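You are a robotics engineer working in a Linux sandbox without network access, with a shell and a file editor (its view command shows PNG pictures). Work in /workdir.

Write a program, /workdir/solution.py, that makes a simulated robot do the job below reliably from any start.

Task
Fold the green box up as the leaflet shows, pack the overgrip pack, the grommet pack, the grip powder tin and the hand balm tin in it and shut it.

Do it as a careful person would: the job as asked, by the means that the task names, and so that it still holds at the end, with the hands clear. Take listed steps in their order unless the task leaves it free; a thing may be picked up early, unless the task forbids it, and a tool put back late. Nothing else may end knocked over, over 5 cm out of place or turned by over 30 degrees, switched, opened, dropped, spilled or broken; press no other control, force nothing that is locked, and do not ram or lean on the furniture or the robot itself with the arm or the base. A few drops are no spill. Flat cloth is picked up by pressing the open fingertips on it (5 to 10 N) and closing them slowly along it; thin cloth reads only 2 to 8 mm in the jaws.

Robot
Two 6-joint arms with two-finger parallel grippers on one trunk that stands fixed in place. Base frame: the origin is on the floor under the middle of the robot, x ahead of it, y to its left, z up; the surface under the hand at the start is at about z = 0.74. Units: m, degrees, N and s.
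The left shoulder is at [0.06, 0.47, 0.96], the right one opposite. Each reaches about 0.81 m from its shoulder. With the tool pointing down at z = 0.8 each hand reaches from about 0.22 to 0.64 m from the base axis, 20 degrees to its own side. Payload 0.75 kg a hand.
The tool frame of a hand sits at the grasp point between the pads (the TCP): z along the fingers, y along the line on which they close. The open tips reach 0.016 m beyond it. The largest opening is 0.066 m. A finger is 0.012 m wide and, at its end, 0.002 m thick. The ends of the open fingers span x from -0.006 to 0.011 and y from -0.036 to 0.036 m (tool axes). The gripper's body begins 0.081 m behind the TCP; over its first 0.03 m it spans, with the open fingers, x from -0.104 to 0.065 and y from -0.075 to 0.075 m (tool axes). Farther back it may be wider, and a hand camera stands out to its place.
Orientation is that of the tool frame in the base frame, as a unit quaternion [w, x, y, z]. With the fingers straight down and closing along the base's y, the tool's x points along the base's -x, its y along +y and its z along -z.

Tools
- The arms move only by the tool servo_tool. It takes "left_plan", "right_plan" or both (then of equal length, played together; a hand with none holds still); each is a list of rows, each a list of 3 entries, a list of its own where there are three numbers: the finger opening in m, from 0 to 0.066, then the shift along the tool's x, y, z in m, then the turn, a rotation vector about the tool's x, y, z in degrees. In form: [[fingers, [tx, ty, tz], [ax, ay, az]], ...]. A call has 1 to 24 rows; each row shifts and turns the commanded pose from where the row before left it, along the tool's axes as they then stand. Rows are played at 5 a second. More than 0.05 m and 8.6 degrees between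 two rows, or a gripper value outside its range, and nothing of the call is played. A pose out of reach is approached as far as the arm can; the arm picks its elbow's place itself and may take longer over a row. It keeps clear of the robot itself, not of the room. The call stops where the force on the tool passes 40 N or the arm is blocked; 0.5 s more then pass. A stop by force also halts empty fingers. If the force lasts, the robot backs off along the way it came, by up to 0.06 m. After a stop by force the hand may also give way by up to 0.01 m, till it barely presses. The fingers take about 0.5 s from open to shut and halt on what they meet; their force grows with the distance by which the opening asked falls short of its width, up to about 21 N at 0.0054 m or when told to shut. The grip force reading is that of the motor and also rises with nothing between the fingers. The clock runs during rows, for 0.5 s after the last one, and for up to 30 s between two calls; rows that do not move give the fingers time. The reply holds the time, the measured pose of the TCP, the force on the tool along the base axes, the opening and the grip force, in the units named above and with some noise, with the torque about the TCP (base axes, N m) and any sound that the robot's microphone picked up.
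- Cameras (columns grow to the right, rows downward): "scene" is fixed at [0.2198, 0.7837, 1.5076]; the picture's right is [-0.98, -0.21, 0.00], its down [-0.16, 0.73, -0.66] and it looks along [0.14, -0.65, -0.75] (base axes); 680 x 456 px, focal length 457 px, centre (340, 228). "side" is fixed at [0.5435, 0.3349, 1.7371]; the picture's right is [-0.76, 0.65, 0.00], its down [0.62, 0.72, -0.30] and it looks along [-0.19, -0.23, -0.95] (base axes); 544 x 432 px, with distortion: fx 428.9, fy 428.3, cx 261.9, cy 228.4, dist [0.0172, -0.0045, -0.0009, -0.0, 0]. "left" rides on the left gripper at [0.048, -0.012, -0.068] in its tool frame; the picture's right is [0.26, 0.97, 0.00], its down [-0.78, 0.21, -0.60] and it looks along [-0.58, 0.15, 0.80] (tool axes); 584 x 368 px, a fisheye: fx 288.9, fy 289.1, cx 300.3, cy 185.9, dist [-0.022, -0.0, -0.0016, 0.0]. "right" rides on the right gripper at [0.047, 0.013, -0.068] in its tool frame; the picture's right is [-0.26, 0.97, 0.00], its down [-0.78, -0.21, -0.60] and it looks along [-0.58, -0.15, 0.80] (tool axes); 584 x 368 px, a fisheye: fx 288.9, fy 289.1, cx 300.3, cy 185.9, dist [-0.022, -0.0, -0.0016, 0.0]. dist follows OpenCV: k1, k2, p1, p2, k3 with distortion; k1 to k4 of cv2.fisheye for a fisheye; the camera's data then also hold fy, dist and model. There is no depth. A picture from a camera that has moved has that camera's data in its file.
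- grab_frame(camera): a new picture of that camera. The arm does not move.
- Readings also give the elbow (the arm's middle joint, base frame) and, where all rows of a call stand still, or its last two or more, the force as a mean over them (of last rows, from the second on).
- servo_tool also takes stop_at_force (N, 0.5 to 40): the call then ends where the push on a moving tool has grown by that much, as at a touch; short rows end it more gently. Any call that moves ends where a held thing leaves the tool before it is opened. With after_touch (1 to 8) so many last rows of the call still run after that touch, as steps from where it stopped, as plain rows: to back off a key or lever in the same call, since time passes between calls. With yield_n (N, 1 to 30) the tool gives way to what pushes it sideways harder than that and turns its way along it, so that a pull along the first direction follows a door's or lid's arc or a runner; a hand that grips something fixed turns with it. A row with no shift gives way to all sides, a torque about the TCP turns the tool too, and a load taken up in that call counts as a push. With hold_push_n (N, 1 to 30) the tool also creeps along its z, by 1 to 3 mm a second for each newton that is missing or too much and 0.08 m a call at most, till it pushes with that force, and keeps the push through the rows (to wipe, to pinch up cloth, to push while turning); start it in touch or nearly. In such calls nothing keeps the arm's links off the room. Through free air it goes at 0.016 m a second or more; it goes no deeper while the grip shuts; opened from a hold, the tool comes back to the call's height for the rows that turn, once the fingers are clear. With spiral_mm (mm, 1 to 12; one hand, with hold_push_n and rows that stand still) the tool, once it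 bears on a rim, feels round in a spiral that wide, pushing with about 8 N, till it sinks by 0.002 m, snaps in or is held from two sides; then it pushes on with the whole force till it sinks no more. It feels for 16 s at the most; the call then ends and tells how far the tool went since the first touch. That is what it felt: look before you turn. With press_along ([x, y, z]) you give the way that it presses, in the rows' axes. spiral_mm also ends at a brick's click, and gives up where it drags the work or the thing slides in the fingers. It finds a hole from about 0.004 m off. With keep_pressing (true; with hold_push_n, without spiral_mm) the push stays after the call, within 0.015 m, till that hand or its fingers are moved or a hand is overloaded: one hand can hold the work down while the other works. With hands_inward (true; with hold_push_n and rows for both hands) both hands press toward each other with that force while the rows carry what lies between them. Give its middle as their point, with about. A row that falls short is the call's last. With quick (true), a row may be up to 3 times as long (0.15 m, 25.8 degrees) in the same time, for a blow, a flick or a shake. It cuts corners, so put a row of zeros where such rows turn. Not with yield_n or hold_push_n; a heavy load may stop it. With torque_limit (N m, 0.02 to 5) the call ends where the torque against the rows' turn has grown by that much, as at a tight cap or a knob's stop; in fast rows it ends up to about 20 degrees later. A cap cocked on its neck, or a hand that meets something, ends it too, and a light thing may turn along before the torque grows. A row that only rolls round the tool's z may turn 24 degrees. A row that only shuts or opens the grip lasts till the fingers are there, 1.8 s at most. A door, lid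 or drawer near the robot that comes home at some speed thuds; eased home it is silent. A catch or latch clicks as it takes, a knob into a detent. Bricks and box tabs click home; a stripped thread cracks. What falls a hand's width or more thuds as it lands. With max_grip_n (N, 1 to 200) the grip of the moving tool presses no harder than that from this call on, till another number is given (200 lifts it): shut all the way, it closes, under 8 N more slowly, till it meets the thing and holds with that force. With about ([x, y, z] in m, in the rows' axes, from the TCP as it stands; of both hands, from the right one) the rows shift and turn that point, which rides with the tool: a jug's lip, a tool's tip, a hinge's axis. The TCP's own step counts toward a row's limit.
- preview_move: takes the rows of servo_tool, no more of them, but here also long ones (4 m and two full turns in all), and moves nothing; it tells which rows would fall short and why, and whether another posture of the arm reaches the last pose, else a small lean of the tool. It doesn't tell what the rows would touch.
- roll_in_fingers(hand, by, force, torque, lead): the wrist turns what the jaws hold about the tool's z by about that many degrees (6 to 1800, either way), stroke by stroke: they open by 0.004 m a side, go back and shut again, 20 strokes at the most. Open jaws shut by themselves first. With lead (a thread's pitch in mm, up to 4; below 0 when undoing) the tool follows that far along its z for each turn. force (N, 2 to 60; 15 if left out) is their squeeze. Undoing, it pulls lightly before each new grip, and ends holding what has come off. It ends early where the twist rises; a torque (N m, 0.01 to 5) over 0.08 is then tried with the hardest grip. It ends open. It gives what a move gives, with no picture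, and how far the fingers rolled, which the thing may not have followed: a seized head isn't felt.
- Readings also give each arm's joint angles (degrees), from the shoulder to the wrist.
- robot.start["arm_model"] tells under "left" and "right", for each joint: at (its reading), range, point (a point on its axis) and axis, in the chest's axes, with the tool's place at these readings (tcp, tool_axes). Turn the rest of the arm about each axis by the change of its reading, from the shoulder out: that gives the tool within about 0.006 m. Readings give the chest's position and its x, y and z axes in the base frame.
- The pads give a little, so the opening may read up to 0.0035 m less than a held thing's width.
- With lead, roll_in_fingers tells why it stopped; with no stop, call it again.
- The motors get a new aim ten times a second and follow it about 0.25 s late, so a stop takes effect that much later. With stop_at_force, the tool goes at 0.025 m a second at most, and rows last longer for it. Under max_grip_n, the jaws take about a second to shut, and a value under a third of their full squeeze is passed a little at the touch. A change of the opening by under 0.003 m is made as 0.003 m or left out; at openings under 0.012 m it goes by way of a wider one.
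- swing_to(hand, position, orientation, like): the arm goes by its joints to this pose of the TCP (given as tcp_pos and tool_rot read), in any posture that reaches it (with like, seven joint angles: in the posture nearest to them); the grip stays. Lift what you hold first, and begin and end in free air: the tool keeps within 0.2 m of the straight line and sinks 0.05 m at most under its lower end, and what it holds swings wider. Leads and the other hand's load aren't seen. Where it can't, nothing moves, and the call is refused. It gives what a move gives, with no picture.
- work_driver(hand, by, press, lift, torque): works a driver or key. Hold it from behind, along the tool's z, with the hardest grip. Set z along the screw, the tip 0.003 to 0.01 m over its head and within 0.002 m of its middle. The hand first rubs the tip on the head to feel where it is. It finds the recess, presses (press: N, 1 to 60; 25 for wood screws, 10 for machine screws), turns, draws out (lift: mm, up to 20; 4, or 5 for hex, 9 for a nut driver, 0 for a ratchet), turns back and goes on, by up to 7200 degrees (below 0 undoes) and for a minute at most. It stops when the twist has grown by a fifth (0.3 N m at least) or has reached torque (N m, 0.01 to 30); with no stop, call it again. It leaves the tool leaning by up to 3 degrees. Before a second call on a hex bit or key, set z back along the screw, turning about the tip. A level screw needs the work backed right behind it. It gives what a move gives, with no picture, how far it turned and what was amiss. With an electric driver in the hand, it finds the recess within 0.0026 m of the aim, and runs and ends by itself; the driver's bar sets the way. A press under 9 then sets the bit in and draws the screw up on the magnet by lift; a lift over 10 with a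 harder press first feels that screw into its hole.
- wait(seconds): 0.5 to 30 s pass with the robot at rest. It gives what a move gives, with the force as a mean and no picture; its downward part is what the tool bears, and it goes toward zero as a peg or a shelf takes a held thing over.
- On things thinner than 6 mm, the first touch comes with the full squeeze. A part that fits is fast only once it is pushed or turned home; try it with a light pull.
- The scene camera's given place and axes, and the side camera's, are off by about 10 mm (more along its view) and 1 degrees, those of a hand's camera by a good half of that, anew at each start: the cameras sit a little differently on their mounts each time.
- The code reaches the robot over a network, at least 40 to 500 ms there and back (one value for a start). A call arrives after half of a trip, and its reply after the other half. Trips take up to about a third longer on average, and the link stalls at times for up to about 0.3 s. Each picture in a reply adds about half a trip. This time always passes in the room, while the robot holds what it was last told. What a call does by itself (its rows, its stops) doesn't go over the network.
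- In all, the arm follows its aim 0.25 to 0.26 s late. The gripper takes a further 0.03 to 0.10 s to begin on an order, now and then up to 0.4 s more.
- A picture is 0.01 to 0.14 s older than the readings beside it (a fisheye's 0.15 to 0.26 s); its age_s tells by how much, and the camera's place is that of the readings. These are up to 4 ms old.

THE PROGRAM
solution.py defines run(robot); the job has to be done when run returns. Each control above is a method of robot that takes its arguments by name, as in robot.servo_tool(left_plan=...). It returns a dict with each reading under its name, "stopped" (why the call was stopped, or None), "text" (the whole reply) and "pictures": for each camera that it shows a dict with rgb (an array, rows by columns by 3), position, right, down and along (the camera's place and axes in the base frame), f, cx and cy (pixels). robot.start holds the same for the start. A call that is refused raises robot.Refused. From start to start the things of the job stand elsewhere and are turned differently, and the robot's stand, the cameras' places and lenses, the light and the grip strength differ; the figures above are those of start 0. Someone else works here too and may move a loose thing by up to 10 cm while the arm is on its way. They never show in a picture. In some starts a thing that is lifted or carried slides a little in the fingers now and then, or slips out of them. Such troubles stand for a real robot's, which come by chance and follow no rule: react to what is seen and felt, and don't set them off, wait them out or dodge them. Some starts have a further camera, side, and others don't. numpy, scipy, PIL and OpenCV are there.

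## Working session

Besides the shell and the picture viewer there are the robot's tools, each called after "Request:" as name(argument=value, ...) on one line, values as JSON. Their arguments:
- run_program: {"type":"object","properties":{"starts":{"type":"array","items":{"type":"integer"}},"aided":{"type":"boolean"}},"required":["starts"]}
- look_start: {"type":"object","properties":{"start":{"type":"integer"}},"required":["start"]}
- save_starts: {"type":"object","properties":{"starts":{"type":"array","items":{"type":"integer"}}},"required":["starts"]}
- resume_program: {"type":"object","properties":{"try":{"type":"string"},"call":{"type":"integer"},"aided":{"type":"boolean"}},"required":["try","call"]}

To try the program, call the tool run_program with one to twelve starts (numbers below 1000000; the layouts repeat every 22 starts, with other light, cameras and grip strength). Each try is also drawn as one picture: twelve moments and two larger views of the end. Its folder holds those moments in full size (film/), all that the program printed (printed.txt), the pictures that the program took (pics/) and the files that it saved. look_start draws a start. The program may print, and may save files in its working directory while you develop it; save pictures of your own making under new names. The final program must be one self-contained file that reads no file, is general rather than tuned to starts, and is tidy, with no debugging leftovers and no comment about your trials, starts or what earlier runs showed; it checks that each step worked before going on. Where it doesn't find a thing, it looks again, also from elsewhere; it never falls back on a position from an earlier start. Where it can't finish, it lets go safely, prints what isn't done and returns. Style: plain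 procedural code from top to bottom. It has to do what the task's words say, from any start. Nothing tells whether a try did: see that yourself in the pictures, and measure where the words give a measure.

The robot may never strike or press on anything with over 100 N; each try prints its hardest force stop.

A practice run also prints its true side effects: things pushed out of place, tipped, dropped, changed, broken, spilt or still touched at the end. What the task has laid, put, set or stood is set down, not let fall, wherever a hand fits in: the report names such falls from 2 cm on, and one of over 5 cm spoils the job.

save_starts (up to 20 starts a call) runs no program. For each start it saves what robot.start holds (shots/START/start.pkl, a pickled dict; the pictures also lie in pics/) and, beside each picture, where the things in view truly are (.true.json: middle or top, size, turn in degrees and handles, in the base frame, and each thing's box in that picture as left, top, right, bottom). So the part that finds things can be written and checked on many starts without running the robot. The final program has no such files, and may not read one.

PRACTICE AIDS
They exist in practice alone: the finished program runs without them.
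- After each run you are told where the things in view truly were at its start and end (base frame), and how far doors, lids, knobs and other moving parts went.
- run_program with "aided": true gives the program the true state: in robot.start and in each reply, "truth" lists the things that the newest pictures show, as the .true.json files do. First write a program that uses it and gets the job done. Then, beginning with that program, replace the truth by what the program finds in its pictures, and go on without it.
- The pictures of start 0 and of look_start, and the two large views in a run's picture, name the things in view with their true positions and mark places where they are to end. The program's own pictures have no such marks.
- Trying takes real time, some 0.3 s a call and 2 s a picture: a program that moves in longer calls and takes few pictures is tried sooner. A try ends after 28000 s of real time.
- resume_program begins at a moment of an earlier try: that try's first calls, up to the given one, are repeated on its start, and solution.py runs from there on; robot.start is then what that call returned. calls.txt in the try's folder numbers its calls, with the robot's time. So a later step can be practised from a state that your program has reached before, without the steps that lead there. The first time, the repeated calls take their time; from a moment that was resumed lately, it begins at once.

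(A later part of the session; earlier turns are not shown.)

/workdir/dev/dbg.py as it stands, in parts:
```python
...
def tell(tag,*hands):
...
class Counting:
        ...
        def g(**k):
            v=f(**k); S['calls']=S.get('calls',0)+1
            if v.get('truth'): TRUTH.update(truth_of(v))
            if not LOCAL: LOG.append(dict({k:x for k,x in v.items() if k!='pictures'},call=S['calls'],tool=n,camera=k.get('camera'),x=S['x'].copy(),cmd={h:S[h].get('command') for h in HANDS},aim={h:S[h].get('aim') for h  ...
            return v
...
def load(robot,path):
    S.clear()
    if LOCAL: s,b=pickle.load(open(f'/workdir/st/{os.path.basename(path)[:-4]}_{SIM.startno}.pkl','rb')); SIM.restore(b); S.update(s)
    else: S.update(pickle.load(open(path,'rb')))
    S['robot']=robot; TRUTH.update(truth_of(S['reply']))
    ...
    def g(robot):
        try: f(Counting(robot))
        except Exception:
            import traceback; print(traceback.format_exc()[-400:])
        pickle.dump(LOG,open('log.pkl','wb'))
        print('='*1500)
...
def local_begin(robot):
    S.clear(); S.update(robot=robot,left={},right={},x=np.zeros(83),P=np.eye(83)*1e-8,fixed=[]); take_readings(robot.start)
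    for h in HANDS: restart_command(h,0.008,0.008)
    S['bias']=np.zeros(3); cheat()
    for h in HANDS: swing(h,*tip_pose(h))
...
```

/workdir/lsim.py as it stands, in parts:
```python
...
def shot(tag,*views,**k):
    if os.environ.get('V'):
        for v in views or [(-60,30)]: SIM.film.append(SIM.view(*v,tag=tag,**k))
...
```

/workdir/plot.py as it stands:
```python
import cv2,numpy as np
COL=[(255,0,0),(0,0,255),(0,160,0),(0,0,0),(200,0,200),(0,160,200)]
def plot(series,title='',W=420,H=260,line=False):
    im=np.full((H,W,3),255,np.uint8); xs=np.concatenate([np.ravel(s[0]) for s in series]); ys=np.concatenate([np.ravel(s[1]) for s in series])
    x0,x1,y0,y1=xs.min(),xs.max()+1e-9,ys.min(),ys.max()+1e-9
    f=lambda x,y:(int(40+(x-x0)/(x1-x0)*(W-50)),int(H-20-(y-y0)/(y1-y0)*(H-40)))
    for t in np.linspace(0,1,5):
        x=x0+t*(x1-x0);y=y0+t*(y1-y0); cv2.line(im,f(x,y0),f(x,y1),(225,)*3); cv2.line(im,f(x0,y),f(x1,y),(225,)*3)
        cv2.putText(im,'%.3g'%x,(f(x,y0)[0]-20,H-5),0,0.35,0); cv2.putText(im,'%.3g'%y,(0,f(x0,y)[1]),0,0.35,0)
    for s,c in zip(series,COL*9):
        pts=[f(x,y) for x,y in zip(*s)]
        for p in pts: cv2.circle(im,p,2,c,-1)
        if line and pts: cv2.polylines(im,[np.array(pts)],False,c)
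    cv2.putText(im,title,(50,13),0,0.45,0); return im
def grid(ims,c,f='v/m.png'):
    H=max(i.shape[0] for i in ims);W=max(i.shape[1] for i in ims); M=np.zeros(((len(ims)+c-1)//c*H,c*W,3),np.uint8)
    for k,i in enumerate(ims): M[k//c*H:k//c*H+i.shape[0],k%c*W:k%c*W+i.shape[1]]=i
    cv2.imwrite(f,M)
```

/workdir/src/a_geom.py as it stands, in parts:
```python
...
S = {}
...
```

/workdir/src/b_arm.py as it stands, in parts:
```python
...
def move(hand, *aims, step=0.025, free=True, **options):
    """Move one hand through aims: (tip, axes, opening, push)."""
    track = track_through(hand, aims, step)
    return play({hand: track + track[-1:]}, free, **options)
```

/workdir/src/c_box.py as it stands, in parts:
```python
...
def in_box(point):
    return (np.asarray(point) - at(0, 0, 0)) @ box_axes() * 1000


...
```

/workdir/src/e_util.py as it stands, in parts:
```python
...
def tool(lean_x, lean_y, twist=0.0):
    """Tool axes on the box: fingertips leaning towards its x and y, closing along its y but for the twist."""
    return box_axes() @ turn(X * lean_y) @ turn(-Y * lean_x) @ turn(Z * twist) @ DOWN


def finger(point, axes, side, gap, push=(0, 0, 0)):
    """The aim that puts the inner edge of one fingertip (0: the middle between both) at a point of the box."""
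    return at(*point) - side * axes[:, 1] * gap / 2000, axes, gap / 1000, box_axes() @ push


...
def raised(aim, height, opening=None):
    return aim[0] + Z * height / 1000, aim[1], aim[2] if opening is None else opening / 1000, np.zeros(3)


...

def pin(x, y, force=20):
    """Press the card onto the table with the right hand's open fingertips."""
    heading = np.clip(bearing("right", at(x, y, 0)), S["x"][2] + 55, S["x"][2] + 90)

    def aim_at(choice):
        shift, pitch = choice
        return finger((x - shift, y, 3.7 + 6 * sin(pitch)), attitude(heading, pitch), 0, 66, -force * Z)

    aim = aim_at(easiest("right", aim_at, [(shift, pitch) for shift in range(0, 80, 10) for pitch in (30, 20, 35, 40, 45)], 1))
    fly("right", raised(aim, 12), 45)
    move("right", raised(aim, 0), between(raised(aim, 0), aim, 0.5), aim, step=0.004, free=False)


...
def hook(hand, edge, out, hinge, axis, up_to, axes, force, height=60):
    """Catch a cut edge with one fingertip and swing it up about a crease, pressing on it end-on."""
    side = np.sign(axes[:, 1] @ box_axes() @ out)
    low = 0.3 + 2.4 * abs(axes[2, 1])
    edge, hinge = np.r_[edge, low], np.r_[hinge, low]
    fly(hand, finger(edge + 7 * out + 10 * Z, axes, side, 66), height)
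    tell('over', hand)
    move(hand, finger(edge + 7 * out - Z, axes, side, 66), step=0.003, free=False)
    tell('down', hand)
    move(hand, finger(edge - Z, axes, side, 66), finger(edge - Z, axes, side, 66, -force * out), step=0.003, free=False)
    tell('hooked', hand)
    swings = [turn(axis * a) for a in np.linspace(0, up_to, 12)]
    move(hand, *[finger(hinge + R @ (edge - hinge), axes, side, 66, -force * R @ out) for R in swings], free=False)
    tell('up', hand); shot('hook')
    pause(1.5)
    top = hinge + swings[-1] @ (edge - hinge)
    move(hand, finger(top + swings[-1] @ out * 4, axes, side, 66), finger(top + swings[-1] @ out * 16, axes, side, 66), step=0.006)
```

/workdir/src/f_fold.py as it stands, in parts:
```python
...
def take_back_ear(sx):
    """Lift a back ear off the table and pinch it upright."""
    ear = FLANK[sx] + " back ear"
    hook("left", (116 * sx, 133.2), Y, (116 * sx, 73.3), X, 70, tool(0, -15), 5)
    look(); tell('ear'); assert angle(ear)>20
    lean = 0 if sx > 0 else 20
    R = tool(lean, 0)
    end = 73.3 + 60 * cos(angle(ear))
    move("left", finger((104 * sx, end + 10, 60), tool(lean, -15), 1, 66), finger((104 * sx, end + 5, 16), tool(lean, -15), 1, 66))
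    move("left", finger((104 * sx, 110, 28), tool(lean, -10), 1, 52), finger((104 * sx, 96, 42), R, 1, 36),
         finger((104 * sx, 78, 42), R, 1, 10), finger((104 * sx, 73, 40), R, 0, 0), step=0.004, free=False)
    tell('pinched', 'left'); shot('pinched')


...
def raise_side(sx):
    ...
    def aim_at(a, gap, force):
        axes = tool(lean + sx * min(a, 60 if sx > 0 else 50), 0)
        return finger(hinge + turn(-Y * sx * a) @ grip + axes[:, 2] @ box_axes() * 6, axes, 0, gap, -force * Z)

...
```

```bash
cd /workdir && cat dev/sim.py lsim.py dev/dbg.py dev/y1.py dev/r1.py dev/x1.py mk
```

```text
"""Local stand-in for the robot (dev only). Needs the src functions in the namespace (exec'ed by lsim.py)."""
import mujoco, pickle
from scipy.spatial.transform import Rotation as Rot
LAY=pickle.load(open('/workdir/layouts.pkl','rb'))
EDGE={0:.175,1:.21,2:.25,3:.21,4:.19,5:.215,6:.24,7:.21,8:.19,9:.19,10:.25,11:.19,12:.285,13:.17,14:.175,15:.215,16:.24,17:.24,18:.24,19:.18,20:.195,21:.18}
ITEM={'overgrip pack':(.45,.2,.7),'grommet pack':(.1,.35,.8),'grip powder tin':(.9,.8,.1),'hand balm tin':(.95,.95,.95)}
def fs(v): return ' '.join('%.6g'%x for x in np.ravel(v))
class Refused(Exception): pass
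class Sim:
    Refused=Refused
    def __init__(s,start,k=None,mu=None,err=1.0,pose=None):
        rng=s.rng=np.random.default_rng(start); L=LAY[start%22]; s.startno=start
        s.k=k=k or rng.uniform(.22,.36); s.mu=mu=mu or rng.uniform(.3,.42)
        s.kp=np.degrees(np.array([2.6,4.8,5.4,2.0,2.3,.6]))*np.exp(rng.normal(0,.12,6)); fr=np.radians(STICK)*s.kp*np.exp(rng.normal(0,.1,6))
        s.sag=SAG*(1+rng.normal(0,.03,6)); s.fr=fr
        assets=''; body=''; act=''; eq=''
        def fing(sg):
            v=[]
            for t in(0,95):
                for x in(-.8-.365*t,8.8+.2*t):
                    for y in(.101*t+.15,2.4+.427*t): v.append([x,sg*y,15.3-t])
            return np.array(v)/1000
        for sg in(1,-1): assets+=f'<mesh name="f{sg}" vertex="{fs(fing(sg))}"/>'
        for h in HANDS:
            def J(i,ax): return f'<joint name="{h}{i}" axis="{fs(ax)}" frictionloss="{fr[i]}" solreffriction=".004 1" solimpfriction=".999 .9999 .001" damping="{s.kp[i]*.09}" armature="{[.1,.4,.4,.14,.05,.02][i]}"/>'
            own='contype="2" conaffinity="5"' if h=='left' else 'contype="4" conaffinity="3"'
            e=np.array([sin(CRANK),0,cos(CRANK)])*UPPER
            def box(n,lo,hi): lo,hi=np.array(lo)/1000,np.array(hi)/1000; return f'<geom name="{h} {n}" type="box" pos="{fs((lo+hi)/2)}" size="{fs((hi-lo)/2)}" mass=".1" {own} rgba=".35 .35 .38 1"/>'
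            F=''.join(f'<body gravcomp="1"><joint name="{h}f{sg}" type="slide" axis="0 {sg} 0" range="0 .0335" armature=".24" damping="60"/><geom name="{h} finger{sg}" type="mesh" mesh="f{sg}" mass=".08" {own} rgba="{".5 .3 .3" if sg>0 else ".3 .3 .5"} 1"/><geom name="{h} finger pad{sg}" type="box" pos=".004 {sg*.0008} .0053" size=".0048 .0008 .0098" mass="0" {own}/></body>' for sg in(1,-1))
            body+=f'''<body pos="{fs(SHOULDER[h])}" gravcomp="1">{J(0,Z)}<geom type="sphere" size=".04" mass=".5" {own} rgba=".3 .3 .3 1"/><body gravcomp="1">{J(1,Y)}<geom name="{h} upper" type="capsule" fromto="0 0 0 {fs(e)}" size=".03" mass=".8" {own} rgba=".3 .3 .3 1"/>
<body pos="{fs(e)}" gravcomp="1">{J(2,Y)}<geom name="{h} fore" type="capsule" fromto="0 0 0 0 0 {FORE}" size=".033" mass=".5" {own} rgba=".3 .3 .3 1"/><body pos="0 0 {FORE}" gravcomp="1">{J(3,Z)}<geom size=".02" mass=".1" {own}/><body gravcomp="1">{J(4,Y)}<geom name="{h} wrist" type="capsule" fromto="0 0 0 0 0 .04" size=".033" mass=".1" {own} rgba=".3 .3 .3 1"/>
<body name="{h}" pos="0 0 {WRIST}" gravcomp="1">{J(5,Z)}{box("palm",[-35,-52,-135],[35,52,-81])}{box("d405",[-104,-23,-125],[-35,23,-81])}{box("fisheye",[30,-29,-95],[65,29,-62])}{F}</body></body></body></body></body></body>'''
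            act+=''.join(f'<position joint="{h}{i}" kp="{s.kp[i]}"/>' for i in range(6))+f'<position joint="{h}f1" kp="{4*21/.0054}" forcerange="-42 42"/>'
            eq+=f'<joint joint1="{h}f1" joint2="{h}f-1" solref=".004 1" solimp=".999 .9999 .001"/>'
        def panel(n):
            nonlocal assets
            par,pt,ax,o=PANELS[n]; pp=np.array(PANELS[par][1] if par else (0,0)); o=np.array(o,float)-pt
            if n=='inner wall': o[:,1]=np.maximum(o[:,1],-51)
            area=cv2.contourArea(np.float32(o))*1e-6
            g=f'name="{n}" mass="{area*.45}" priority="1" friction="{mu} .002 .0001" condim="3" solref=".005 1" solimp=".99 .999 .001" rgba=".2 .6 .35 1" conaffinity="7"'
            if len(o)==4 and abs(area*1e6-np.prod(np.ptp(o,axis=0)))<1: G=f'<geom type="box" pos="{fs(np.r_[o.mean(0),0]/1000)}" size="{fs(np.r_[np.ptp(o,axis=0),3]/2000)}" {g}/>'
            else: assets+=f'<mesh name="{n}" vertex="{fs([np.r_[p,z]/1000 for p in o for z in(-1.5,1.5)])}"/>'; G=f'<geom type="mesh" mesh="{n}" {g}/>'
            kids=''.join(panel(c) for c in PANELS if PANELS[c][0]==n)
            if not par: return G+kids
            return f'<body name="{n}" pos="{fs(np.r_[np.array(pt)-pp,0]/1000)}"><joint name="{n}" axis="{fs(ax)}" range="-.09 1.658" solreflimit=".005 1" solimplimit=".99 .999 .001" armature="2e-5" damping=".004"/>{G}{kids}</body>'
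        b=L['green box']; pose=pose or (*b['centre'][:2],b['yaw'])
        body+=f'<body name="floor" pos="{pose[0]} {pose[1]} .7415" euler="0 0 {np.radians(pose[2])}"><freejoint name="box"/>{panel("floor")}</body>'
        for n,c in ITEM.items():
            t=L[n]; sz=np.array(t['size'])/2
            body+=f'<body name="{n}" pos="{fs(t["centre"])}" euler="0 0 {np.radians(t["yaw"])}"><freejoint name="{n}"/><geom name="{n}" type="{"cylinder" if "tin" in n else "box"}" size="{fs(sz[1:] if "tin" in n else sz)}" mass=".03" friction=".6" condim="4" rgba="{fs(c)} 1" conaffinity="7"/></body>'
        t=L['goods board']; e=EDGE[start%22]
        body+=f'<geom name="board" type="box" pos="{fs(t["centre"][:2])} .744" size=".075 .12 .004" euler="0 0 {np.radians(t["yaw"])}" rgba=".55 .33 .15 1" conaffinity="7"/><geom name="table" type="box" pos="{e+.4} 0 .69" size=".4 .9 .05" friction=".8" rgba=".85 .75 .55 1" conaffinity="7"/><geom name="platform" type="box" pos="-.03 0 .795" size=".2 .7 .035" rgba=".2 .2 .22 1" conaffinity="7"/>'
        s.xml=f'<mujoco><compiler angle="radian"/><option timestep=".002" cone="elliptic" impratio="20" integrator="implicitfast" noslip_iterations="3"/><default><geom solref=".005 1" solimp=".99 .999 .001"/></default><asset>{assets}</asset><worldbody>{body}</worldbody><actuator>{act}</actuator><equality>{eq}</equality></mujoco>'
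        m=s.m=mujoco.MjModel.from_xml_string(s.xml); d=s.d=mujoco.MjData(m)
        s.cj=np.array([m.joint(n).id for n in CREASES]); s.cq=m.jnt_qposadr[s.cj]
        ln={'front wall':172,'wall top':167,'inner wall':167,'back wall':172,'lid':165,'lid flap':155}
        m.jnt_stiffness[s.cj]=[k/146*ln.get(n,48 if 'ear' in n else 130 if 'wing' in n else 146) for n in CREASES]
        s.rest=np.zeros(14); s.locked=False; s.notes={}; s.film=[]; s.sound=[]; s.hardest=0
        s.qa={h:m.joint(h+'0').qposadr[0] for h in HANDS}; s.off={h:rng.normal(0,1,6)*[.07,.07,.1,.2,.15,.3]*err for h in HANDS}
        s.cmd={}; s.qc={}; s.g={}; s.gc={}; s.lag={}; s.gmax=42*rng.uniform(.85,1.15)
        for h,p in zip(HANDS,([.34,.10,1.04],[.325,-.14,1.04])):
            s.cmd[h]=(np.array(p),DOWN.copy()); s.lag[h]=s.qc[h]=q=inverse(h,*s.cmd[h]); s.g[h]=s.gc[h]=OPEN
            d.qpos[s.qa[h]:s.qa[h]+8]=np.r_[np.radians(q+s.sag*weight_on(q)*.7),.033,.033]
        m.actuator_forcerange[[6,13]]=-s.gmax,s.gmax
        s.run(.5); s.start=s.reply()
    def angles(s): return np.degrees(s.d.qpos[s.cq])
    def run(s,T,goal=None):
        m,d=s.m,s.d; n=int(round(T/.02)); q0=dict(s.qc); sag={}
        for h in HANDS:
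            w=weight_on(s.qc[h])+[0,1.2,0,0,0,0]; sag[h]=s.sag*w
            if hasattr(s,'F'): w=w+.6*np.degrees(jacobian(s.qc[h])[:3].T@s.F[h])
            m.dof_frictionloss[m.joint(h+'1').dofadr[0]]=s.fr[1]+np.radians(RUB[1]*abs(w[1]))*s.kp[1]
        for i in range(n):
            for j,h in enumerate(HANDS):
                if goal and h in goal: s.qc[h]=q0[h]+(goal[h]-q0[h])*(i+1)/n
                s.lag[h]=s.lag[h]+(s.qc[h]-s.lag[h])*.2; s.gc[h]+=np.clip(s.g[h]-s.gc[h],-.0026,.0026)
                d.ctrl[7*j:7*j+6]=np.radians(s.lag[h]+sag[h]); d.ctrl[7*j+6]=s.gc[h]/2
            mujoco.mj_step(m,d,10); a=s.angles()
            s.rest=np.maximum(s.rest,.58*(a-12)); s.rest+=np.maximum(0,.667*(a-12)-s.rest)*.02/4
            if not s.locked and abs(a[:3].sum()-270)<4 and abs(a[0]-90)<6: s.locked=True; s.sound.append('click'); s.rest[:3]=90; m.jnt_stiffness[s.cj[:3]]=3
            m.qpos_spring[s.cq]=np.radians(s.rest)
        s.watch()
    def contacts(s):
        out={}; f=np.zeros(6)
        for i in range(s.d.ncon):
            c=s.d.contact[i]; mujoco.mj_contactForce(s.m,s.d,i,f); a,b=[s.m.geom(g).name.replace(' pad','') for g in c.geom]
            w=c.frame.reshape(3,3).T@f[:3]
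            if a>b: a,b,w=b,a,-w
            out[a,b]=out.get((a,b),0)+w
        return out
    def watch(s):
        s.F={h:np.zeros(3) for h in HANDS}
        for (a,b),w in s.contacts().items():
            n=np.linalg.norm(w); ab=a+'/'+b
            for h in HANDS: s.F[h]+=w*(b.startswith(h+' finger')-a.startswith(h+' finger'))
            arm=[x.split()[0] in HANDS and x not in PANELS for x in(a,b)]
            if n>.02 and (all(arm) or any(x in ab for x in('palm','d405','fisheye','wrist','fore','upper','platform')) or 'board' in ab and not any(x in ab for x in ITEM)): s.notes[ab]=max(s.notes.get(ab,0),round(n,1))
        s.hardest=max(s.hardest,*[np.linalg.norm(f) for f in s.F.values()])
    def read_force(s,h):
        q=np.degrees(s.d.qpos[s.qa[h]:s.qa[h]+6]); j=7*HANDS.index(h)
        return -np.linalg.pinv(np.degrees(jacobian(q)[:3]).T)@s.d.actuator_force[j:j+6]
    def reply(s,stopped=None):
        r={'t':s.d.time,'stopped':stopped,'text':' '.join(s.sound),'pictures':{}}
        if s.sound: r['sound']=s.sound
        s.sound=[]
        for j,(h,side) in enumerate(zip(HANDS,(-1,1))):
            q=np.degrees(s.d.qpos[s.qa[h]:s.qa[h]+6])+s.off[h]; p,R=forward(h,q)
            r.update({h+'_joint angles':np.insert(q*[side,1,1,side,1,side],2,0).round(1),h+'_tcp_pos':p,h+'_opening':s.d.qpos[s.qa[h]+6:s.qa[h]+8].sum(),h+'_contact_force':s.read_force(h),h+'_mean force':s.read_force(h),h+'_finger_force':round(abs(s.d.actuator_force[7*j+6])/2,1)})
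        R=s.d.body('floor').xmat.reshape(3,3)
        r['truth']=[dict(name='green box',centre=s.d.body('floor').xpos.copy(),yaw=round(atan(R[1,0],R[0,0]),1),tilt=round(np.degrees(np.arccos(min(1,R[2,2])))))]+[dict(name='green box '+n,now=a) for n,a in zip(CREASES,s.angles())]
        for n in ITEM: R=s.d.body(n).xmat.reshape(3,3); r['truth'].append(dict(name=n,centre=s.d.body(n).xpos.copy(),yaw=atan(R[1,0],R[0,0])))
        r['truth'].append(LAY[s.startno%22]['goods board'])
        return r
    def servo_tool(s,left_plan=None,right_plan=None,max_grip_n=None,stop_at_force=None):
        plans={h:p for h,p in zip(HANDS,(left_plan,right_plan)) if p}; stopped=None; jit={h:s.rng.normal(0,1,6)*([4e-4]*3+[.15]*3) for h in HANDS}
        for h in plans:
            if max_grip_n: s.m.actuator_forcerange[7*HANDS.index(h)+6]=-min(s.gmax,2*max_grip_n),s.gmax
        for i in range(len(list(plans.values())[0])):
            goal={}
            for h,plan in plans.items():
                g,sh,tu=plan[i]; p,R=s.cmd[h]; s.cmd[h]=(p+R@sh,R@turn(tu)); q=inverse(h,s.cmd[h][0]+jit[h][:3],turn(jit[h][3:])@s.cmd[h][1])
                goal[h]=np.clip(q,[-175,-104,12,-175,-105,-175],[175,70,178,175,126,175])-s.off[h]
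                if g<=0: s.g[h]=-.006
                elif abs(g-s.g[h])>=.0015: s.g[h]=min(OPEN,s.g[h]+np.sign(g-s.g[h])*max(.003,abs(g-s.g[h])))
            s.run(.2,goal)
            if max(np.linalg.norm(f) for f in s.F.values())>38: stopped='force'; break
        s.run(.8); return s.reply(stopped)
    def swing_to(s,hand,position,orientation):
        s.cmd[hand]=(np.array(position),Rot.from_quat(np.roll(orientation,-1)).as_matrix()); s.run(1.5,{hand:inverse(hand,*s.cmd[hand])-s.off[hand]}); s.run(.8); return s.reply()
    def wait(s,seconds): s.run(seconds); return s.reply()
    def grab_frame(s,camera): return s.reply()
    def state(s): return pickle.dumps({k:v for k,v in s.__dict__.items() if k!='film'})
    def restore(s,b): s.__dict__.update(pickle.loads(b))
    def view(s,az,el,span=.36,at_=(0,0,.05),W=320,H=240,tag=''):
        b=s.d.body('floor'); R=b.xmat.reshape(3,3); R=turn(Z*atan(R[1,0],R[0,0])); c=b.xpos+R@at_
        f=-R@[cos(az)*cos(el),sin(az)*cos(el),sin(el)]; r=R@[-sin(az),cos(az),0]; dn=np.cross(f,r); D=.9
        u,v=np.meshgrid((np.arange(W)-W/2)/W*span/D,(np.arange(H)-H/2)/W*span/D); vec=unit(f+u[...,None]*r+v[...,None]*dn)
        gid=np.zeros(W*H,np.int32); dist=np.zeros(W*H); nor=np.zeros(W*H*3); s.m.geom_group[[s.m.geom(n).id for n in('platform','left upper','right upper','left fore','right fore')]]=3
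        mujoco.mj_multiRay(s.m,s.d,c-f*D,vec.ravel(),np.array([1,1,1,0,0,0],np.uint8),1,-1,gid,dist,nor,W*H,5.)
        nor=nor.reshape(-1,3); sh=.55+.55*(nor@unit(-f*.6-dn*.7+r*.35)); im=np.where(gid[:,None]<0,1,s.m.geom_rgba[gid,:3]*sh[:,None]).reshape(H,W,3); g=gid.reshape(H,W)
        im[(g!=np.roll(g,1,0))|(g!=np.roll(g,1,1))]*=.45
        im=np.ascontiguousarray(np.clip(im[...,::-1]*255,0,255)).astype(np.uint8); cv2.putText(im,tag,(3,13),0,.45,(0,0,200),1); return im
"""python lsim.py exp.py[,more.py] start [start...] : runs the experiment's run() in the local sim"""
import glob,sys,time,os
os.environ['OMP_NUM_THREADS']=os.environ['OPENBLAS_NUM_THREADS']='1'
for f in sorted(glob.glob('/workdir/src/*.py'))+['dev/dbg.py','dev/sim.py']+sys.argv[1].split(','): exec(compile(open(f).read(),f,'exec'))
from plot import grid
LOCAL=True
def shot(tag,*views,**k):
    if os.environ.get('V'):
        for v in views or [(-60,30)]: SIM.film.append(SIM.view(*v,tag=tag,**k))
for n in sys.argv[2:]:
    t=time.time(); SIM=Sim(int(n),**eval(os.environ.get('P','{}'))); print(f'--- start {n} k={SIM.k:.2f} mu={SIM.mu:.2f}')
    try: run(Counting(SIM))
    except RuntimeError as e: print('ERROR',e)
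    print(f'sim {SIM.d.time:.0f}s real {time.time()-t:.0f}s hardest {SIM.hardest:.0f}',SIM.notes or '')
    if SIM.film: grid(SIM.film,int(os.environ['V']))
import pickle, sys, os
np.set_printoptions(precision=1,suppress=True,linewidth=200)
SHORT={'front wall':'F','wall top':'T','inner wall':'I','back wall':'B','lid':'Lid','lid flap':'Fl','left side':'LS','right side':'RS','left front ear':'LFE','left back ear':'LBE','right front ear':'RFE','right back ear':'RBE','left lid wing':'LW','right lid wing':'RW'}
TRUTH={}; LOG=[]; LOCAL=False; TOLD={}
def truth_of(reply):
    return {t['name'].replace('green box ',''):t for t in reply.get('truth') or []}
def shot(*a,**k): pass
def vs(v,f='%.0f'): return ','.join(f%x for x in v)
def tell(tag,*hands):
    T=TRUTH; b=T['green box']; now={SHORT[n]:T[n]['now'] for n in SHORT if n in T}
    now.update(x=b['centre'][0]*1000,y=b['centre'][1]*1000,yaw=b['yaw'],tilt=b['tilt'])
    s=' '.join(f"{n}={v:.0f}" for n,v in now.items() if abs(v-TOLD.get(n,0))>1.2); TOLD.update({n:v for n,v in now.items() if abs(v-TOLD.get(n,0))>1.2})
    for h in hands: s+=f" |{h[0]} miss {vs(in_box(tip_pose(h)[0])-in_box(S[h]['aim'][0]))} g{S[h]['opening']*1000:.0f}/{S['reply'][h+'_finger_force']:.0f}"+('' if LOCAL else f" F {vs(S['reply'][h+'_contact_force']@box_axes())}")
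    if LOCAL:
        if hands: s+=' |'+' '.join(f"{SHORT.get(a,a)}/{SHORT.get(b,b)}:{np.linalg.norm(w):.0f}".replace('left finger','L').replace('right finger','R') for (a,b),w in SIM.contacts().items() if np.linalg.norm(w)>.6 and ('table' not in(a,b) or 'finger' in a+b))
        if SIM.notes: s+=f' !!{SIM.notes}'.replace('np.float64',''); SIM.notes={}
    print(f"[{S['reply']['t']:.0f}] {tag}: {s}",S['reply']['stopped'] or '',[v for k,v in S['reply'].items() if 'sound' in k or 'heard' in k] or '')
class Counting:
    def __init__(s,r): s.r=r; s.start=r.start; s.Refused=r.Refused; TRUTH.clear(); TOLD.clear(); TRUTH.update(truth_of(r.start))
    def __getattr__(s,n):
        f=getattr(s.r,n)
        def g(**k):
            v=f(**k); S['calls']=S.get('calls',0)+1
            if v.get('truth'): TRUTH.update(truth_of(v))
            if not LOCAL: LOG.append(dict({k:x for k,x in v.items() if k!='pictures'},call=S['calls'],tool=n,camera=k.get('camera'),x=S['x'].copy(),cmd={h:S[h].get('command') for h in HANDS},aim={h:S[h].get('aim') for h in HANDS},lead={h:S[h].get('lead') for h in HANDS}))
            return v
        return g
def save(name):
    if LOCAL: pickle.dump(({k:v for k,v in S.items() if k!='robot'},SIM.state()),open(f'/workdir/st/{name}_{SIM.startno}.pkl','wb'))
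    else: pickle.dump({k:v for k,v in S.items() if k!='robot'},open(name+'.pkl','wb')); print('saved',name,'call',S.get('calls'))
def load(robot,path):
    S.clear()
    if LOCAL: s,b=pickle.load(open(f'/workdir/st/{os.path.basename(path)[:-4]}_{SIM.startno}.pkl','rb')); SIM.restore(b); S.update(s)
    else: S.update(pickle.load(open(path,'rb')))
    S['robot']=robot; TRUTH.update(truth_of(S['reply']))
def quiet(f):
    def g(robot):
        try: f(Counting(robot))
        except Exception:
            import traceback; print(traceback.format_exc()[-400:])
        pickle.dump(LOG,open('log.pkl','wb'))
        print('='*1500)
    return g
def true_box(): b=TRUTH['green box']; return np.r_[b['centre'][:2],b['yaw']]
def local_begin(robot):
    S.clear(); S.update(robot=robot,left={},right={},x=np.zeros(83),P=np.eye(83)*1e-8,fixed=[]); take_readings(robot.start)
    for h in HANDS: restart_command(h,0.008,0.008)
    S['bias']=np.zeros(3); cheat()
    for h in HANDS: swing(h,*tip_pose(h))
def cheat():
    S['x'][:3]=true_box()+S['bias']+(SIM.rng.normal(0,1,3)*[5e-4,5e-4,.15] if LOCAL else 0)
    for n in CREASES:
        if n in TRUTH: S['x'][INDEX[n]]=TRUTH[n]['now']
def look(*a,**k): cheat()
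def pose_for(front):
    t=TRUTH['goods board']; R=turn(Z*t['yaw']); e=EDGE[SIM.startno%22] if LOCAL else S['edge']
    pts=np.array([t['centre']+R@[a,b,0] for a in np.linspace(-.075,.075,9) for b in np.linspace(-.12,.12,13)])
    for cy in np.arange(0.12 if front>150 else 0.06,.4,.005):
        yaw=-8; cx=max(.36,e+.12)
        b=(pts-[cx,cy,0])@turn(Z*yaw)*1000
        if not((abs(b[:,0])<100)&(b[:,1]>-front)).any(): return np.array([cx,cy,yaw])+S['bias']
def sides():
    pin(40,-160); tell('pin','right')
    take_back_ear(1)
    lift_off('right'); drag('left',pose_for(235)); look(); tell('drag','left')
    pin(0,-150); tell(f'pin room {room("right",S["right"]["aim"]):.0f}','right')
    raise_side(1); look(); tell('rest')
    take_back_ear(-1); raise_side(-1); look(); tell('rest'); shot('end')
def run(robot):
    local_begin(robot)
    sides(); save('sides')
def look(*a,**k):
    if not LOCAL: S['robot'].grab_frame(camera='side')
    cheat()
def run(robot):
    load(robot,'/workdir/runs/006_start1/s1.pkl'); S['calls']=35; robot.grab_frame(camera='side')
    S['bias']=S['x'][:3]-true_box(); S['edge']=.21; print(S['bias']*[1000,1000,1])
    for h in HANDS: swing(h,tip_pose(h)[0]+.04*Z,tip_pose(h)[1])
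    sides(); save('sides')
def setup(robot):
    begin(robot)
    pics=[tagged(p,n) for n,p in robot.start['pictures'].items()]
    print([fit(p,finger_edges,(40,25,12,6,3,3)) for p in pics if p['name'] in HANDS])
    S['x'][:3]=find_blank(pics)[1]
    print([fit(p,box_edges,(25,15,8,4,3)) for p in pics])
    for h,o,sg in(('left','right',1),('right','left',-1)):
        move(o,([0.3,-sg*0.42,1.0],attitude(sg*15)),step=0.04)
        for (x,y,z),pitch,roll,tw in(((0,110,110),-5,0,-70),((-30,100,80),25,10,-30),((-30,80,90),0,0,70),((-20,120,80),35,-10,50),((0,100,70),5,0,0)):
            p=at(x,sg*y,z); R=attitude(bearing(h,p),pitch+5*(sg<0),sg*roll,sg*tw)
            move(h,(p,R)); pic=picture(h); n=fit(pic,finger_edges,(4,3)),fit(pic,box_edges,(25,12,6,3,3))
            print(h,n,'miss',1000*(forward(h,S[h]['q'])[0]-forward(h,S[h]['aim_q'])[0]))
    print(S['x'][:3]*[1000,1000,1])
def run(robot):
    setup(robot)
    yaw=S['x'][2]
    RR=attitude(yaw+90,35); RL=attitude(yaw-90,25,-12)
    move('right',(at(0,-55,40),RR)); tell('r',None,'right')
    move('left',(at(113,40,80),RL)); tell('l','scene','left')
    save('s1')
    for z in(12,8,6,4,2,0,-2):
        move('right',(at(0,-55,z),),step=0.005,free=z>7); tell(f'z{z}',None,'right')
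    p=tip_pose('right')[0]; move('right',(p,None,None,-10*Z),free=False); tell('press',None,'right')
    s=np.sign(RL[:,1]@box_axes()[:,0]); off=RL[:,1]*s*0.033
    for z in(12,6,3,1,-1,-3):
        move('left',(at(146,40,z)-off,),step=0.005,free=z>5); tell(f'z{z} {in_box(tip_pose("left")[0]+off)}',None,'left')
    robot.grab_frame(camera='left')
    for x,z in((141,-1),(137,-1),(136,2),(136,6),(135,12),(132,20),(129,27)):
        move('left',(at(x,40,z)-off,),step=0.003,free=False); tell(f'{x,z} {in_box(tip_pose("left")[0]+off)}','left','left')
    robot.grab_frame(camera='right');robot.grab_frame(camera='scene')
    move('left',(at(150,40,27)-off,),step=0.005); tell('released','left','left')
#!/bin/bash
cat src/*.py dev/dbg.py $@ > solution.py; echo "run=quiet(run)" >> solution.py
```

View /workdir/start0/pics/000_scene.png

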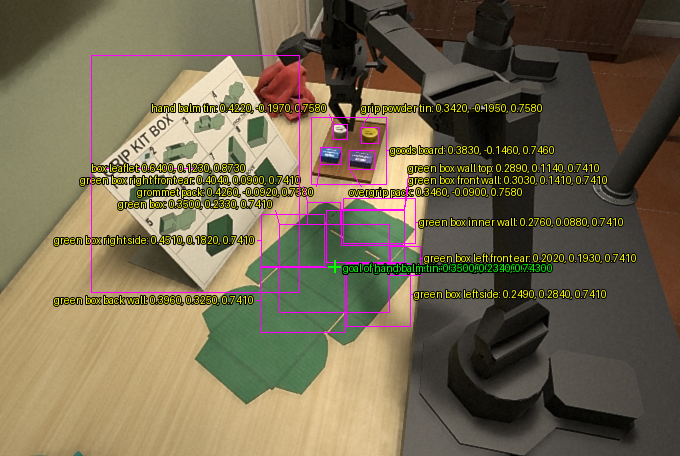

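View /workdir/start0/pics/000_side.png

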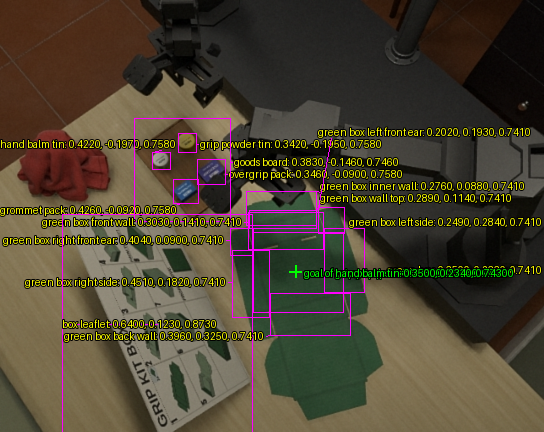

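```bash
cd /workdir && ls runs | tail -5 && cat runs/022_start1/printed.txt | head -30 && ls runs/022_start1 && python -c "
import pickle
L=pickle.load(open('layouts.pkl','rb'))
for k in range(22):
    b=L[k]['green box']; g=L[k]['goods board']
    print(k,b['centre'],b['yaw'],g['centre'],g['yaw'], L[k].get('box leaflet',{}).get('centre'), L[k].get('box leaflet',{}).get('yaw'))
"
```

```text
019_start1
020_start1
021_start1
021_start12
022_start1
[ 2.5 -2.2 -0.2]
[66] pin: x=375 y=30 yaw=4 |r miss 0,-1,-1 g66/0 F 5,2,18  
[71] over:  |l miss 0,1,1 g66/0 F 2,-1,4  
[73] down:  |l miss 0,2,2 g66/0 F -5,5,9  
[75] hooked:  |l miss 3,-1,4 g66/0 F -6,10,-4  
[78] up:  |l miss -5,-1,-7 g66/0 F -16,14,1  
[82] ear:   
lution.py", line 716, in g
    try: f(Counting(robot))
         ~^^^^^^^^^^^^^^^^^
  File "solution.py", line 757, in run
    sides(); save('sides')
    ~~~~~^^
  File "solution.py", line 742, in sides
    take_back_ear(1)
    ~~~~~~~~~~~~~^^^
  File "solution.py", line 641, in take_back_ear
    look(); tell('ear'); assert angle(ear)>20
                                ^^^^^^^^^^^^^
AssertionError

=============================================================================================================================================================================================================================================================================================================================================================================================================================================================================================================================================================================================================================================================================================================================================================================================================================================================================================================================================================================================================================================================================================================================================================================================================================================================================================================================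===============================================================================================================================================================================================================================
calls.txt
film
film.png
log.pkl
pics
printed.txt
solution.py
0 [0.35, 0.233, 0.741] -27.0 [0.383, -0.146, 0.746] -2.0 [0.64, 0.123, 0.873] -102.0
1 [0.375, 0.03, 0.741] 4.0 [0.415, -0.308, 0.746] 148.0 None None
2 [0.409, 0.314, 0.741] 8.0 [0.38, -0.072, 0.746] 153.0 None None
3 [0.34, 0.171, 0.741] -3.0 [0.417, -0.214, 0.746] -129.0 None None
4 [0.35, 0.266, 0.741] 9.0 [0.344, -0.089, 0.746] -170.0 None None
5 [0.482, 0.248, 0.741] 5.0 [np.float64(0.5289999999999999), np.float64(-0.06375), 0.746] -86.0 None None
6 [0.374, 0.199, 0.741] 10.0 [0.375, -0.164, 0.746] 180.0 None None
7 [0.358, 0.238, 0.741] -7.0 [0.386, -0.102, 0.746] -65.0 None None
8 [0.438, 0.248, 0.741] -18.0 [0.369, -0.137, 0.746] -25.0 None None
9 [0.366, 0.074, 0.741] 22.0 [0.336, -0.257, 0.746] -83.0 None None
10 [0.402, 0.231, 0.741] 23.0 [0.488, -0.149, 0.746] 94.0 None None
11 [0.373, 0.183, 0.741] 0.0 [0.442, -0.141, 0.746] 4.0 None None
12 [0.463, 0.155, 0.741] 16.0 [np.float64(0.49750000000000005), np.float64(-0.14425), 0.746] -82.0 None None
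13 [0.311, 0.163, 0.741] 20.0 [0.342, -0.172, 0.746] -159.0 None None
14 [0.373, 0.14, 0.741] 31.0 [0.373, -0.199, 0.746] -76.0 None None
15 [0.402, 0.158, 0.741] 29.0 [0.362, -0.152, 0.746] 95.0 None None
16 [0.437, 0.128, 0.741] 19.0 [0.406, -0.263, 0.746] 8.0 None None
17 [0.393, 0.269, 0.741] 25.0 [0.407, -0.108, 0.746] 5.0 None None
18 [0.328, 0.17, 0.741] -13.0 [0.485, -0.167, 0.746] -101.0 None None
19 [0.356, 0.1, 0.741] 16.0 [0.335, -0.259, 0.746] -159.0 None None
20 [0.406, 0.143, 0.741] 14.0 [0.329, -0.179, 0.746] -4.0 None None
21 [0.317, 0.144, 0.741] -12.0 [np.float64(0.3915), np.float64(-0.21175000000000002), 0.746] -167.0 None None
```

```bash
cd /workdir && python - <<'E'
import re
s=open('src/e_util.py').read()
old=s[s.index("    move(hand, finger(edge + 7 * out - Z"):s.index("    swings = [")]
new='''    move(hand, finger(edge + 7 * out, axes, side, 66), finger(edge + 7 * out, axes, side, 66, -4 * Z), step=0.003, free=False)
    tell('down', hand)
    move(hand, finger(edge, axes, side, 66, -4 * Z - 2 * out), finger(edge, axes, side, 66, -4 * Z - (force + 1) * out), step=0.003, free=False)
    tell('hooked', hand)
'''
s=s.replace(old,new)
open('src/e_util.py','w').write(s)
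s=open('src/f_fold.py').read()
s=s.replace("min(a, 60 if sx > 0 else 50)","min(a, 45 if sx > 0 else 50)")
open('src/f_fold.py','w').write(s)
E
V=4 python lsim.py dev/y1.py 1 0
```

```text
--- start 1 k=0.29 mu=0.41
[12] pin: x=375 y=30 yaw=4 |r miss -1,-0,-2 g66/0 |I/R1:17 I/R-1:18  
[16] over:  |l miss 0,0,-0 g66/0 |I/R1:15 I/R-1:14  
[18] down:  |l miss 0,1,-1 g66/0 |L1/table:13 I/R1:15 I/R-1:14  
[20] hooked:  |l miss -1,-1,-0 g67/3 |L1/RBE:6 I/R1:15 I/R-1:16  
[23] up: RBE=67 x=377 |l miss 0,2,-2 g66/1 |L1/RBE:9 I/R1:15 I/R-1:16  
[27] ear: RBE=34  
[32] pinched: RBE=90 |l miss 0,0,2 g3/23 |L1/RBE:23 L-1/RBE:22 I/R1:14 I/R-1:13  
[36] drag: x=360 y=122 yaw=-9 |l miss 1,1,-0 g3/23 |L1/RBE:24 L-1/RBE:24  
[42] pin room 3: B=-2 RFE=2 RBE=88 tilt=2 |r miss -1,-1,-2 g66/0 |L1/RBE:23 L-1/RBE:22 I/R1:8 I/R-1:14  
[44] side 31: B=0 RS=32 RFE=-0 RBE=90 x=357 y=124 tilt=0 |l miss -1,2,-5 g3/23 |L1/RBE:23 L-1/RBE:22 I/R1:11 I/R-1:12  
[46] side 61: RS=52 x=354 yaw=-7 |l miss 1,4,-1 g3/23 |L1/RBE:24 L-1/RBE:22 I/R1:11 I/R-1:11  
[49] side 91: RS=79 |l miss 1,4,-1 g3/23 |L1/RBE:22 L-1/RBE:24 I/R1:12 I/R-1:13  
[58] rest: RS=44 RBE=52  
[62] over:  |l miss 1,0,1 g66/0 |I/R1:10 I/R-1:17  
[64] down:  |l miss 0,1,-1 g66/0 |L1/table:24 I/R1:10 I/R-1:17  
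[66] hooked:  |l miss -1,0,0 g67/3 |LBE/L1:7 I/R1:11 I/R-1:17  
[70] up: LBE=69 |l miss -1,1,-0 g66/1 |LBE/L1:11 I/R1:11 I/R-1:17  
[73] ear: LBE=35  
ERROR the left hand does not reach
sim 73s real 18s hardest 37 
--- start 0 k=0.31 mu=0.33
[12] pin: x=350 y=233 yaw=-27 |r miss -1,-0,-0 g66/0 |I/R1:27 I/R-1:11  
[18] over:  |l miss 6,-3,12 g66/0 |I/R1:26 I/R-1:11  
[20] down:  |l miss 1,-1,-0 g66/1 |L1/table:7 I/R1:21 I/R-1:10  
[21] hooked:  |l miss -0,-0,-1 g67/2 |L1/table:8 L1/RBE:1 I/R1:20 I/R-1:12  
[23] up: RBE=32 |l miss 0,0,0 g66/2 |L1/RBE:4 I/R1:20 I/R-1:13 force 
[26] ear: RBE=13 force Traceback (most recent call last):
  File "/workdir/lsim.py", line 12, in <module>
    try: run(Counting(SIM))
         ~~~^^^^^^^^^^^^^^^
  File "dev/y1.py", line 18, in run
    sides(); save('sides')
    ~~~~~^^
  File "dev/y1.py", line 11, in sides
    take_back_ear(1)
    ~~~~~~~~~~~~~^^^
  File "/workdir/src/f_fold.py", line 10, in take_back_ear
    look(); tell('ear'); assert angle(ear)>20
                                ^^^^^^^^^^^^^
AssertionError
```

```bash
cd /workdir && cat > /tmp/d.py <<'E'
def run(robot):
    local_begin(robot)
    pin(40,-160); tell('pin','right')
    a=finger((116,140,10),tool(0,-15),1,66)
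    here = S['left']["aim"]
    up, over = (raised(a_, max(0, 60 - in_box(a_[0])[2])) for a_ in (here, a))
    move('left', up, over, step=0.035); tell('over','left'); print(S['left']['q'],S['left']['aim_q'])
    move('left', a, step=0.02); tell('over','left'); print(S['left']['q'],S['left']['aim_q']); shot('a',(-60,30,.8),(30,30,.8))
E
V=2 python lsim.py dev/y1.py,/tmp/d.py 0
```

```text
--- start 0 k=0.31 mu=0.33
[12] pin: x=350 y=233 yaw=-27 |r miss -1,-0,-0 g66/0 |I/R1:27 I/R-1:11  
[13] over:  |l miss 0,0,0 g66/0 |I/R1:25 I/R-1:10 force 
[-52.9  22.6  64.5   0.   94.4 -52.9] [-52.9  22.6  64.5   0.   94.4 -52.9]
[18] over:  |l miss 6,-3,12 g66/0 |I/R1:26 I/R-1:11  
[-17.2  41.7  82.  -18.3  58.6  19.5] [-17.1  43.   82.2 -17.4  58.7  19.4]
sim 18s real 4s hardest 42 
```

```bash
cd /workdir && sed -i 's/def pin(x, y, force=20)/def pin(x, y, force=16)/' src/e_util.py && sed -i "s/if max(np.linalg.norm(f) for f in s.F.values())>38/if max(np.linalg.norm(s.F[h]) for h in plans)>40/" dev/sim.py && sed -i 's/lean = 0 if sx > 0 else 20/lean = 0/' src/f_fold.py && sed -i "s/print('='\*1500)/pass/" dev/dbg.py && V=4 python lsim.py dev/y1.py 1 0 && ./mk dev/y1.py dev/r1.py
```

```text
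--- start 1 k=0.29 mu=0.41
[12] pin: x=375 y=30 yaw=4 |r miss -1,-0,-2 g66/0 |I/R1:12 I/R-1:15  
[16] over:  |l miss 0,0,-0 g66/0 |I/R1:18 I/R-1:11  
[18] down:  |l miss 0,1,-1 g66/0 |L1/table:13 I/R1:15 I/R-1:11  
[20] hooked:  |l miss -1,-1,-0 g67/3 |L1/RBE:6 I/R1:12 I/R-1:14  
[23] up: RBE=67 x=377 |l miss 0,2,-2 g66/1 |L1/RBE:9 I/R1:13 I/R-1:14  
[27] ear: RBE=34  
[32] pinched: RBE=90 |l miss 1,0,2 g3/23 |L1/RBE:24 L-1/RBE:22 I/R1:18 I/R-1:11  
[36] drag: x=360 y=122 yaw=-9 |l miss 2,1,-0 g3/23 |L1/RBE:25 L-1/RBE:24  
[42] pin room 3: B=-2 RFE=2 RBE=88 tilt=2 |r miss -1,-1,-2 g66/0 |L1/RBE:23 L-1/RBE:22 I/R1:6 I/R-1:12  
[44] side 31: B=0 RS=31 RFE=-0 RBE=90 x=357 y=124 tilt=0 |l miss -1,2,-5 g3/23 |L1/RBE:24 L-1/RBE:22 I/R1:9 I/R-1:10  
[46] side 61: RS=51 x=354 yaw=-7 |l miss 1,4,-0 g3/23 |L1/RBE:25 L-1/RBE:22 I/R1:9 I/R-1:9  
[49] side 91: RS=78 |l miss 1,4,-1 g3/23 |L1/RBE:26 L-1/RBE:21 I/R1:10 I/R-1:12  
[58] rest: RS=44 RBE=52 x=355  
[62] over:  |l miss 1,0,1 g66/0 |I/R1:7 I/R-1:15  
[64] down:  |l miss 0,1,-1 g66/0 |L1/table:25 I/R1:8 I/R-1:15  
[66] hooked:  |l miss -1,-0,0 g67/3 |LBE/L1:7 I/R1:8 I/R-1:14  
[70] up: LBE=68 |l miss -1,1,-0 g66/1 |LBE/L1:11 I/R1:9 I/R-1:14  
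[73] ear: LBE=35  
[78] pinched: LBE=90 |l miss -0,-1,2 g3/23 |LBE/L1:24 LBE/L-1:22 I/R1:5 I/R-1:13  
[80] side 31: LS=29 |l miss -1,-0,1 g3/23 |LBE/L1:24 LBE/L-1:23 I/R1:8 I/R-1:16  
[82] side 61: F=-2 LS=57 RS=40 RBE=27 |l miss -0,-0,0 g3/23 |left d405/RBE:2 LBE/L1:24 LBE/L-1:24 I/R1:5 I/R-1:14 !!{'left d405/right back ear': (1.8)}  
[84] side 91: F=-0 LS=69 RS=25 RBE=0 x=359 yaw=-8 |l miss -2,0,11 g3/23 |left d405/RS:14 left d405/RBE:13 LBE/L1:30 LBE/L-1:19 I/R1:10 I/R-1:17 !!{'left d405/right back ear': (13.0), 'left d405/right side': (19.1)}  
[94] rest: LS=37 RS=44 LBE=52 RBE=52 !!{'left d405/right side': (17.9), 'left d405/right back ear': (5.1)}  
sim 94s real 23s hardest 35 
--- start 0 k=0.31 mu=0.33
[12] pin: x=350 y=233 yaw=-27 |r miss -1,-0,-0 g66/0 |I/R1:21 I/R-1:7  
[17] over:  |l miss -1,1,-0 g66/0 |I/R1:17 I/R-1:9  
[19] down:  |l miss -2,-1,-1 g66/1 |L1/table:10 I/R1:17 I/R-1:9  
[20] hooked:  |l miss -2,-1,-1 g67/2 |L1/table:6 L1/RBE:2 I/R1:24 I/R-1:10  
[24] up: RBE=68 x=351 |l miss -1,2,-1 g66/1 |L1/RBE:4 I/R1:22 I/R-1:10  
[27] ear: RBE=34  
[32] pinched: RBE=90 |l miss -0,1,1 g3/19 |L1/RBE:20 L-1/RBE:18 I/R1:17 I/R-1:10  
[36] drag: x=360 y=219 yaw=-8 |l miss 0,0,1 g2/19 |L1/RBE:16 L-1/RBE:21  
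[41] pin room 16: F=2 B=-3 Lid=-1 LFE=2 RFE=2 RBE=88 tilt=2 |r miss -0,-1,-0 g66/0 |L1/RBE:19 L-1/RBE:18 I/R1:12 I/R-1:13  
[43] side 31: F=0 B=-1 Lid=0 RS=32 LFE=0 RFE=-0 RBE=89 x=358 y=221 tilt=0 |l miss -1,3,-4 g3/19 |L1/RBE:20 L-1/RBE:18 I/R1:14 I/R-1:12  
ERROR the left hand does not reach
sim 43s real 11s hardest 38 
```

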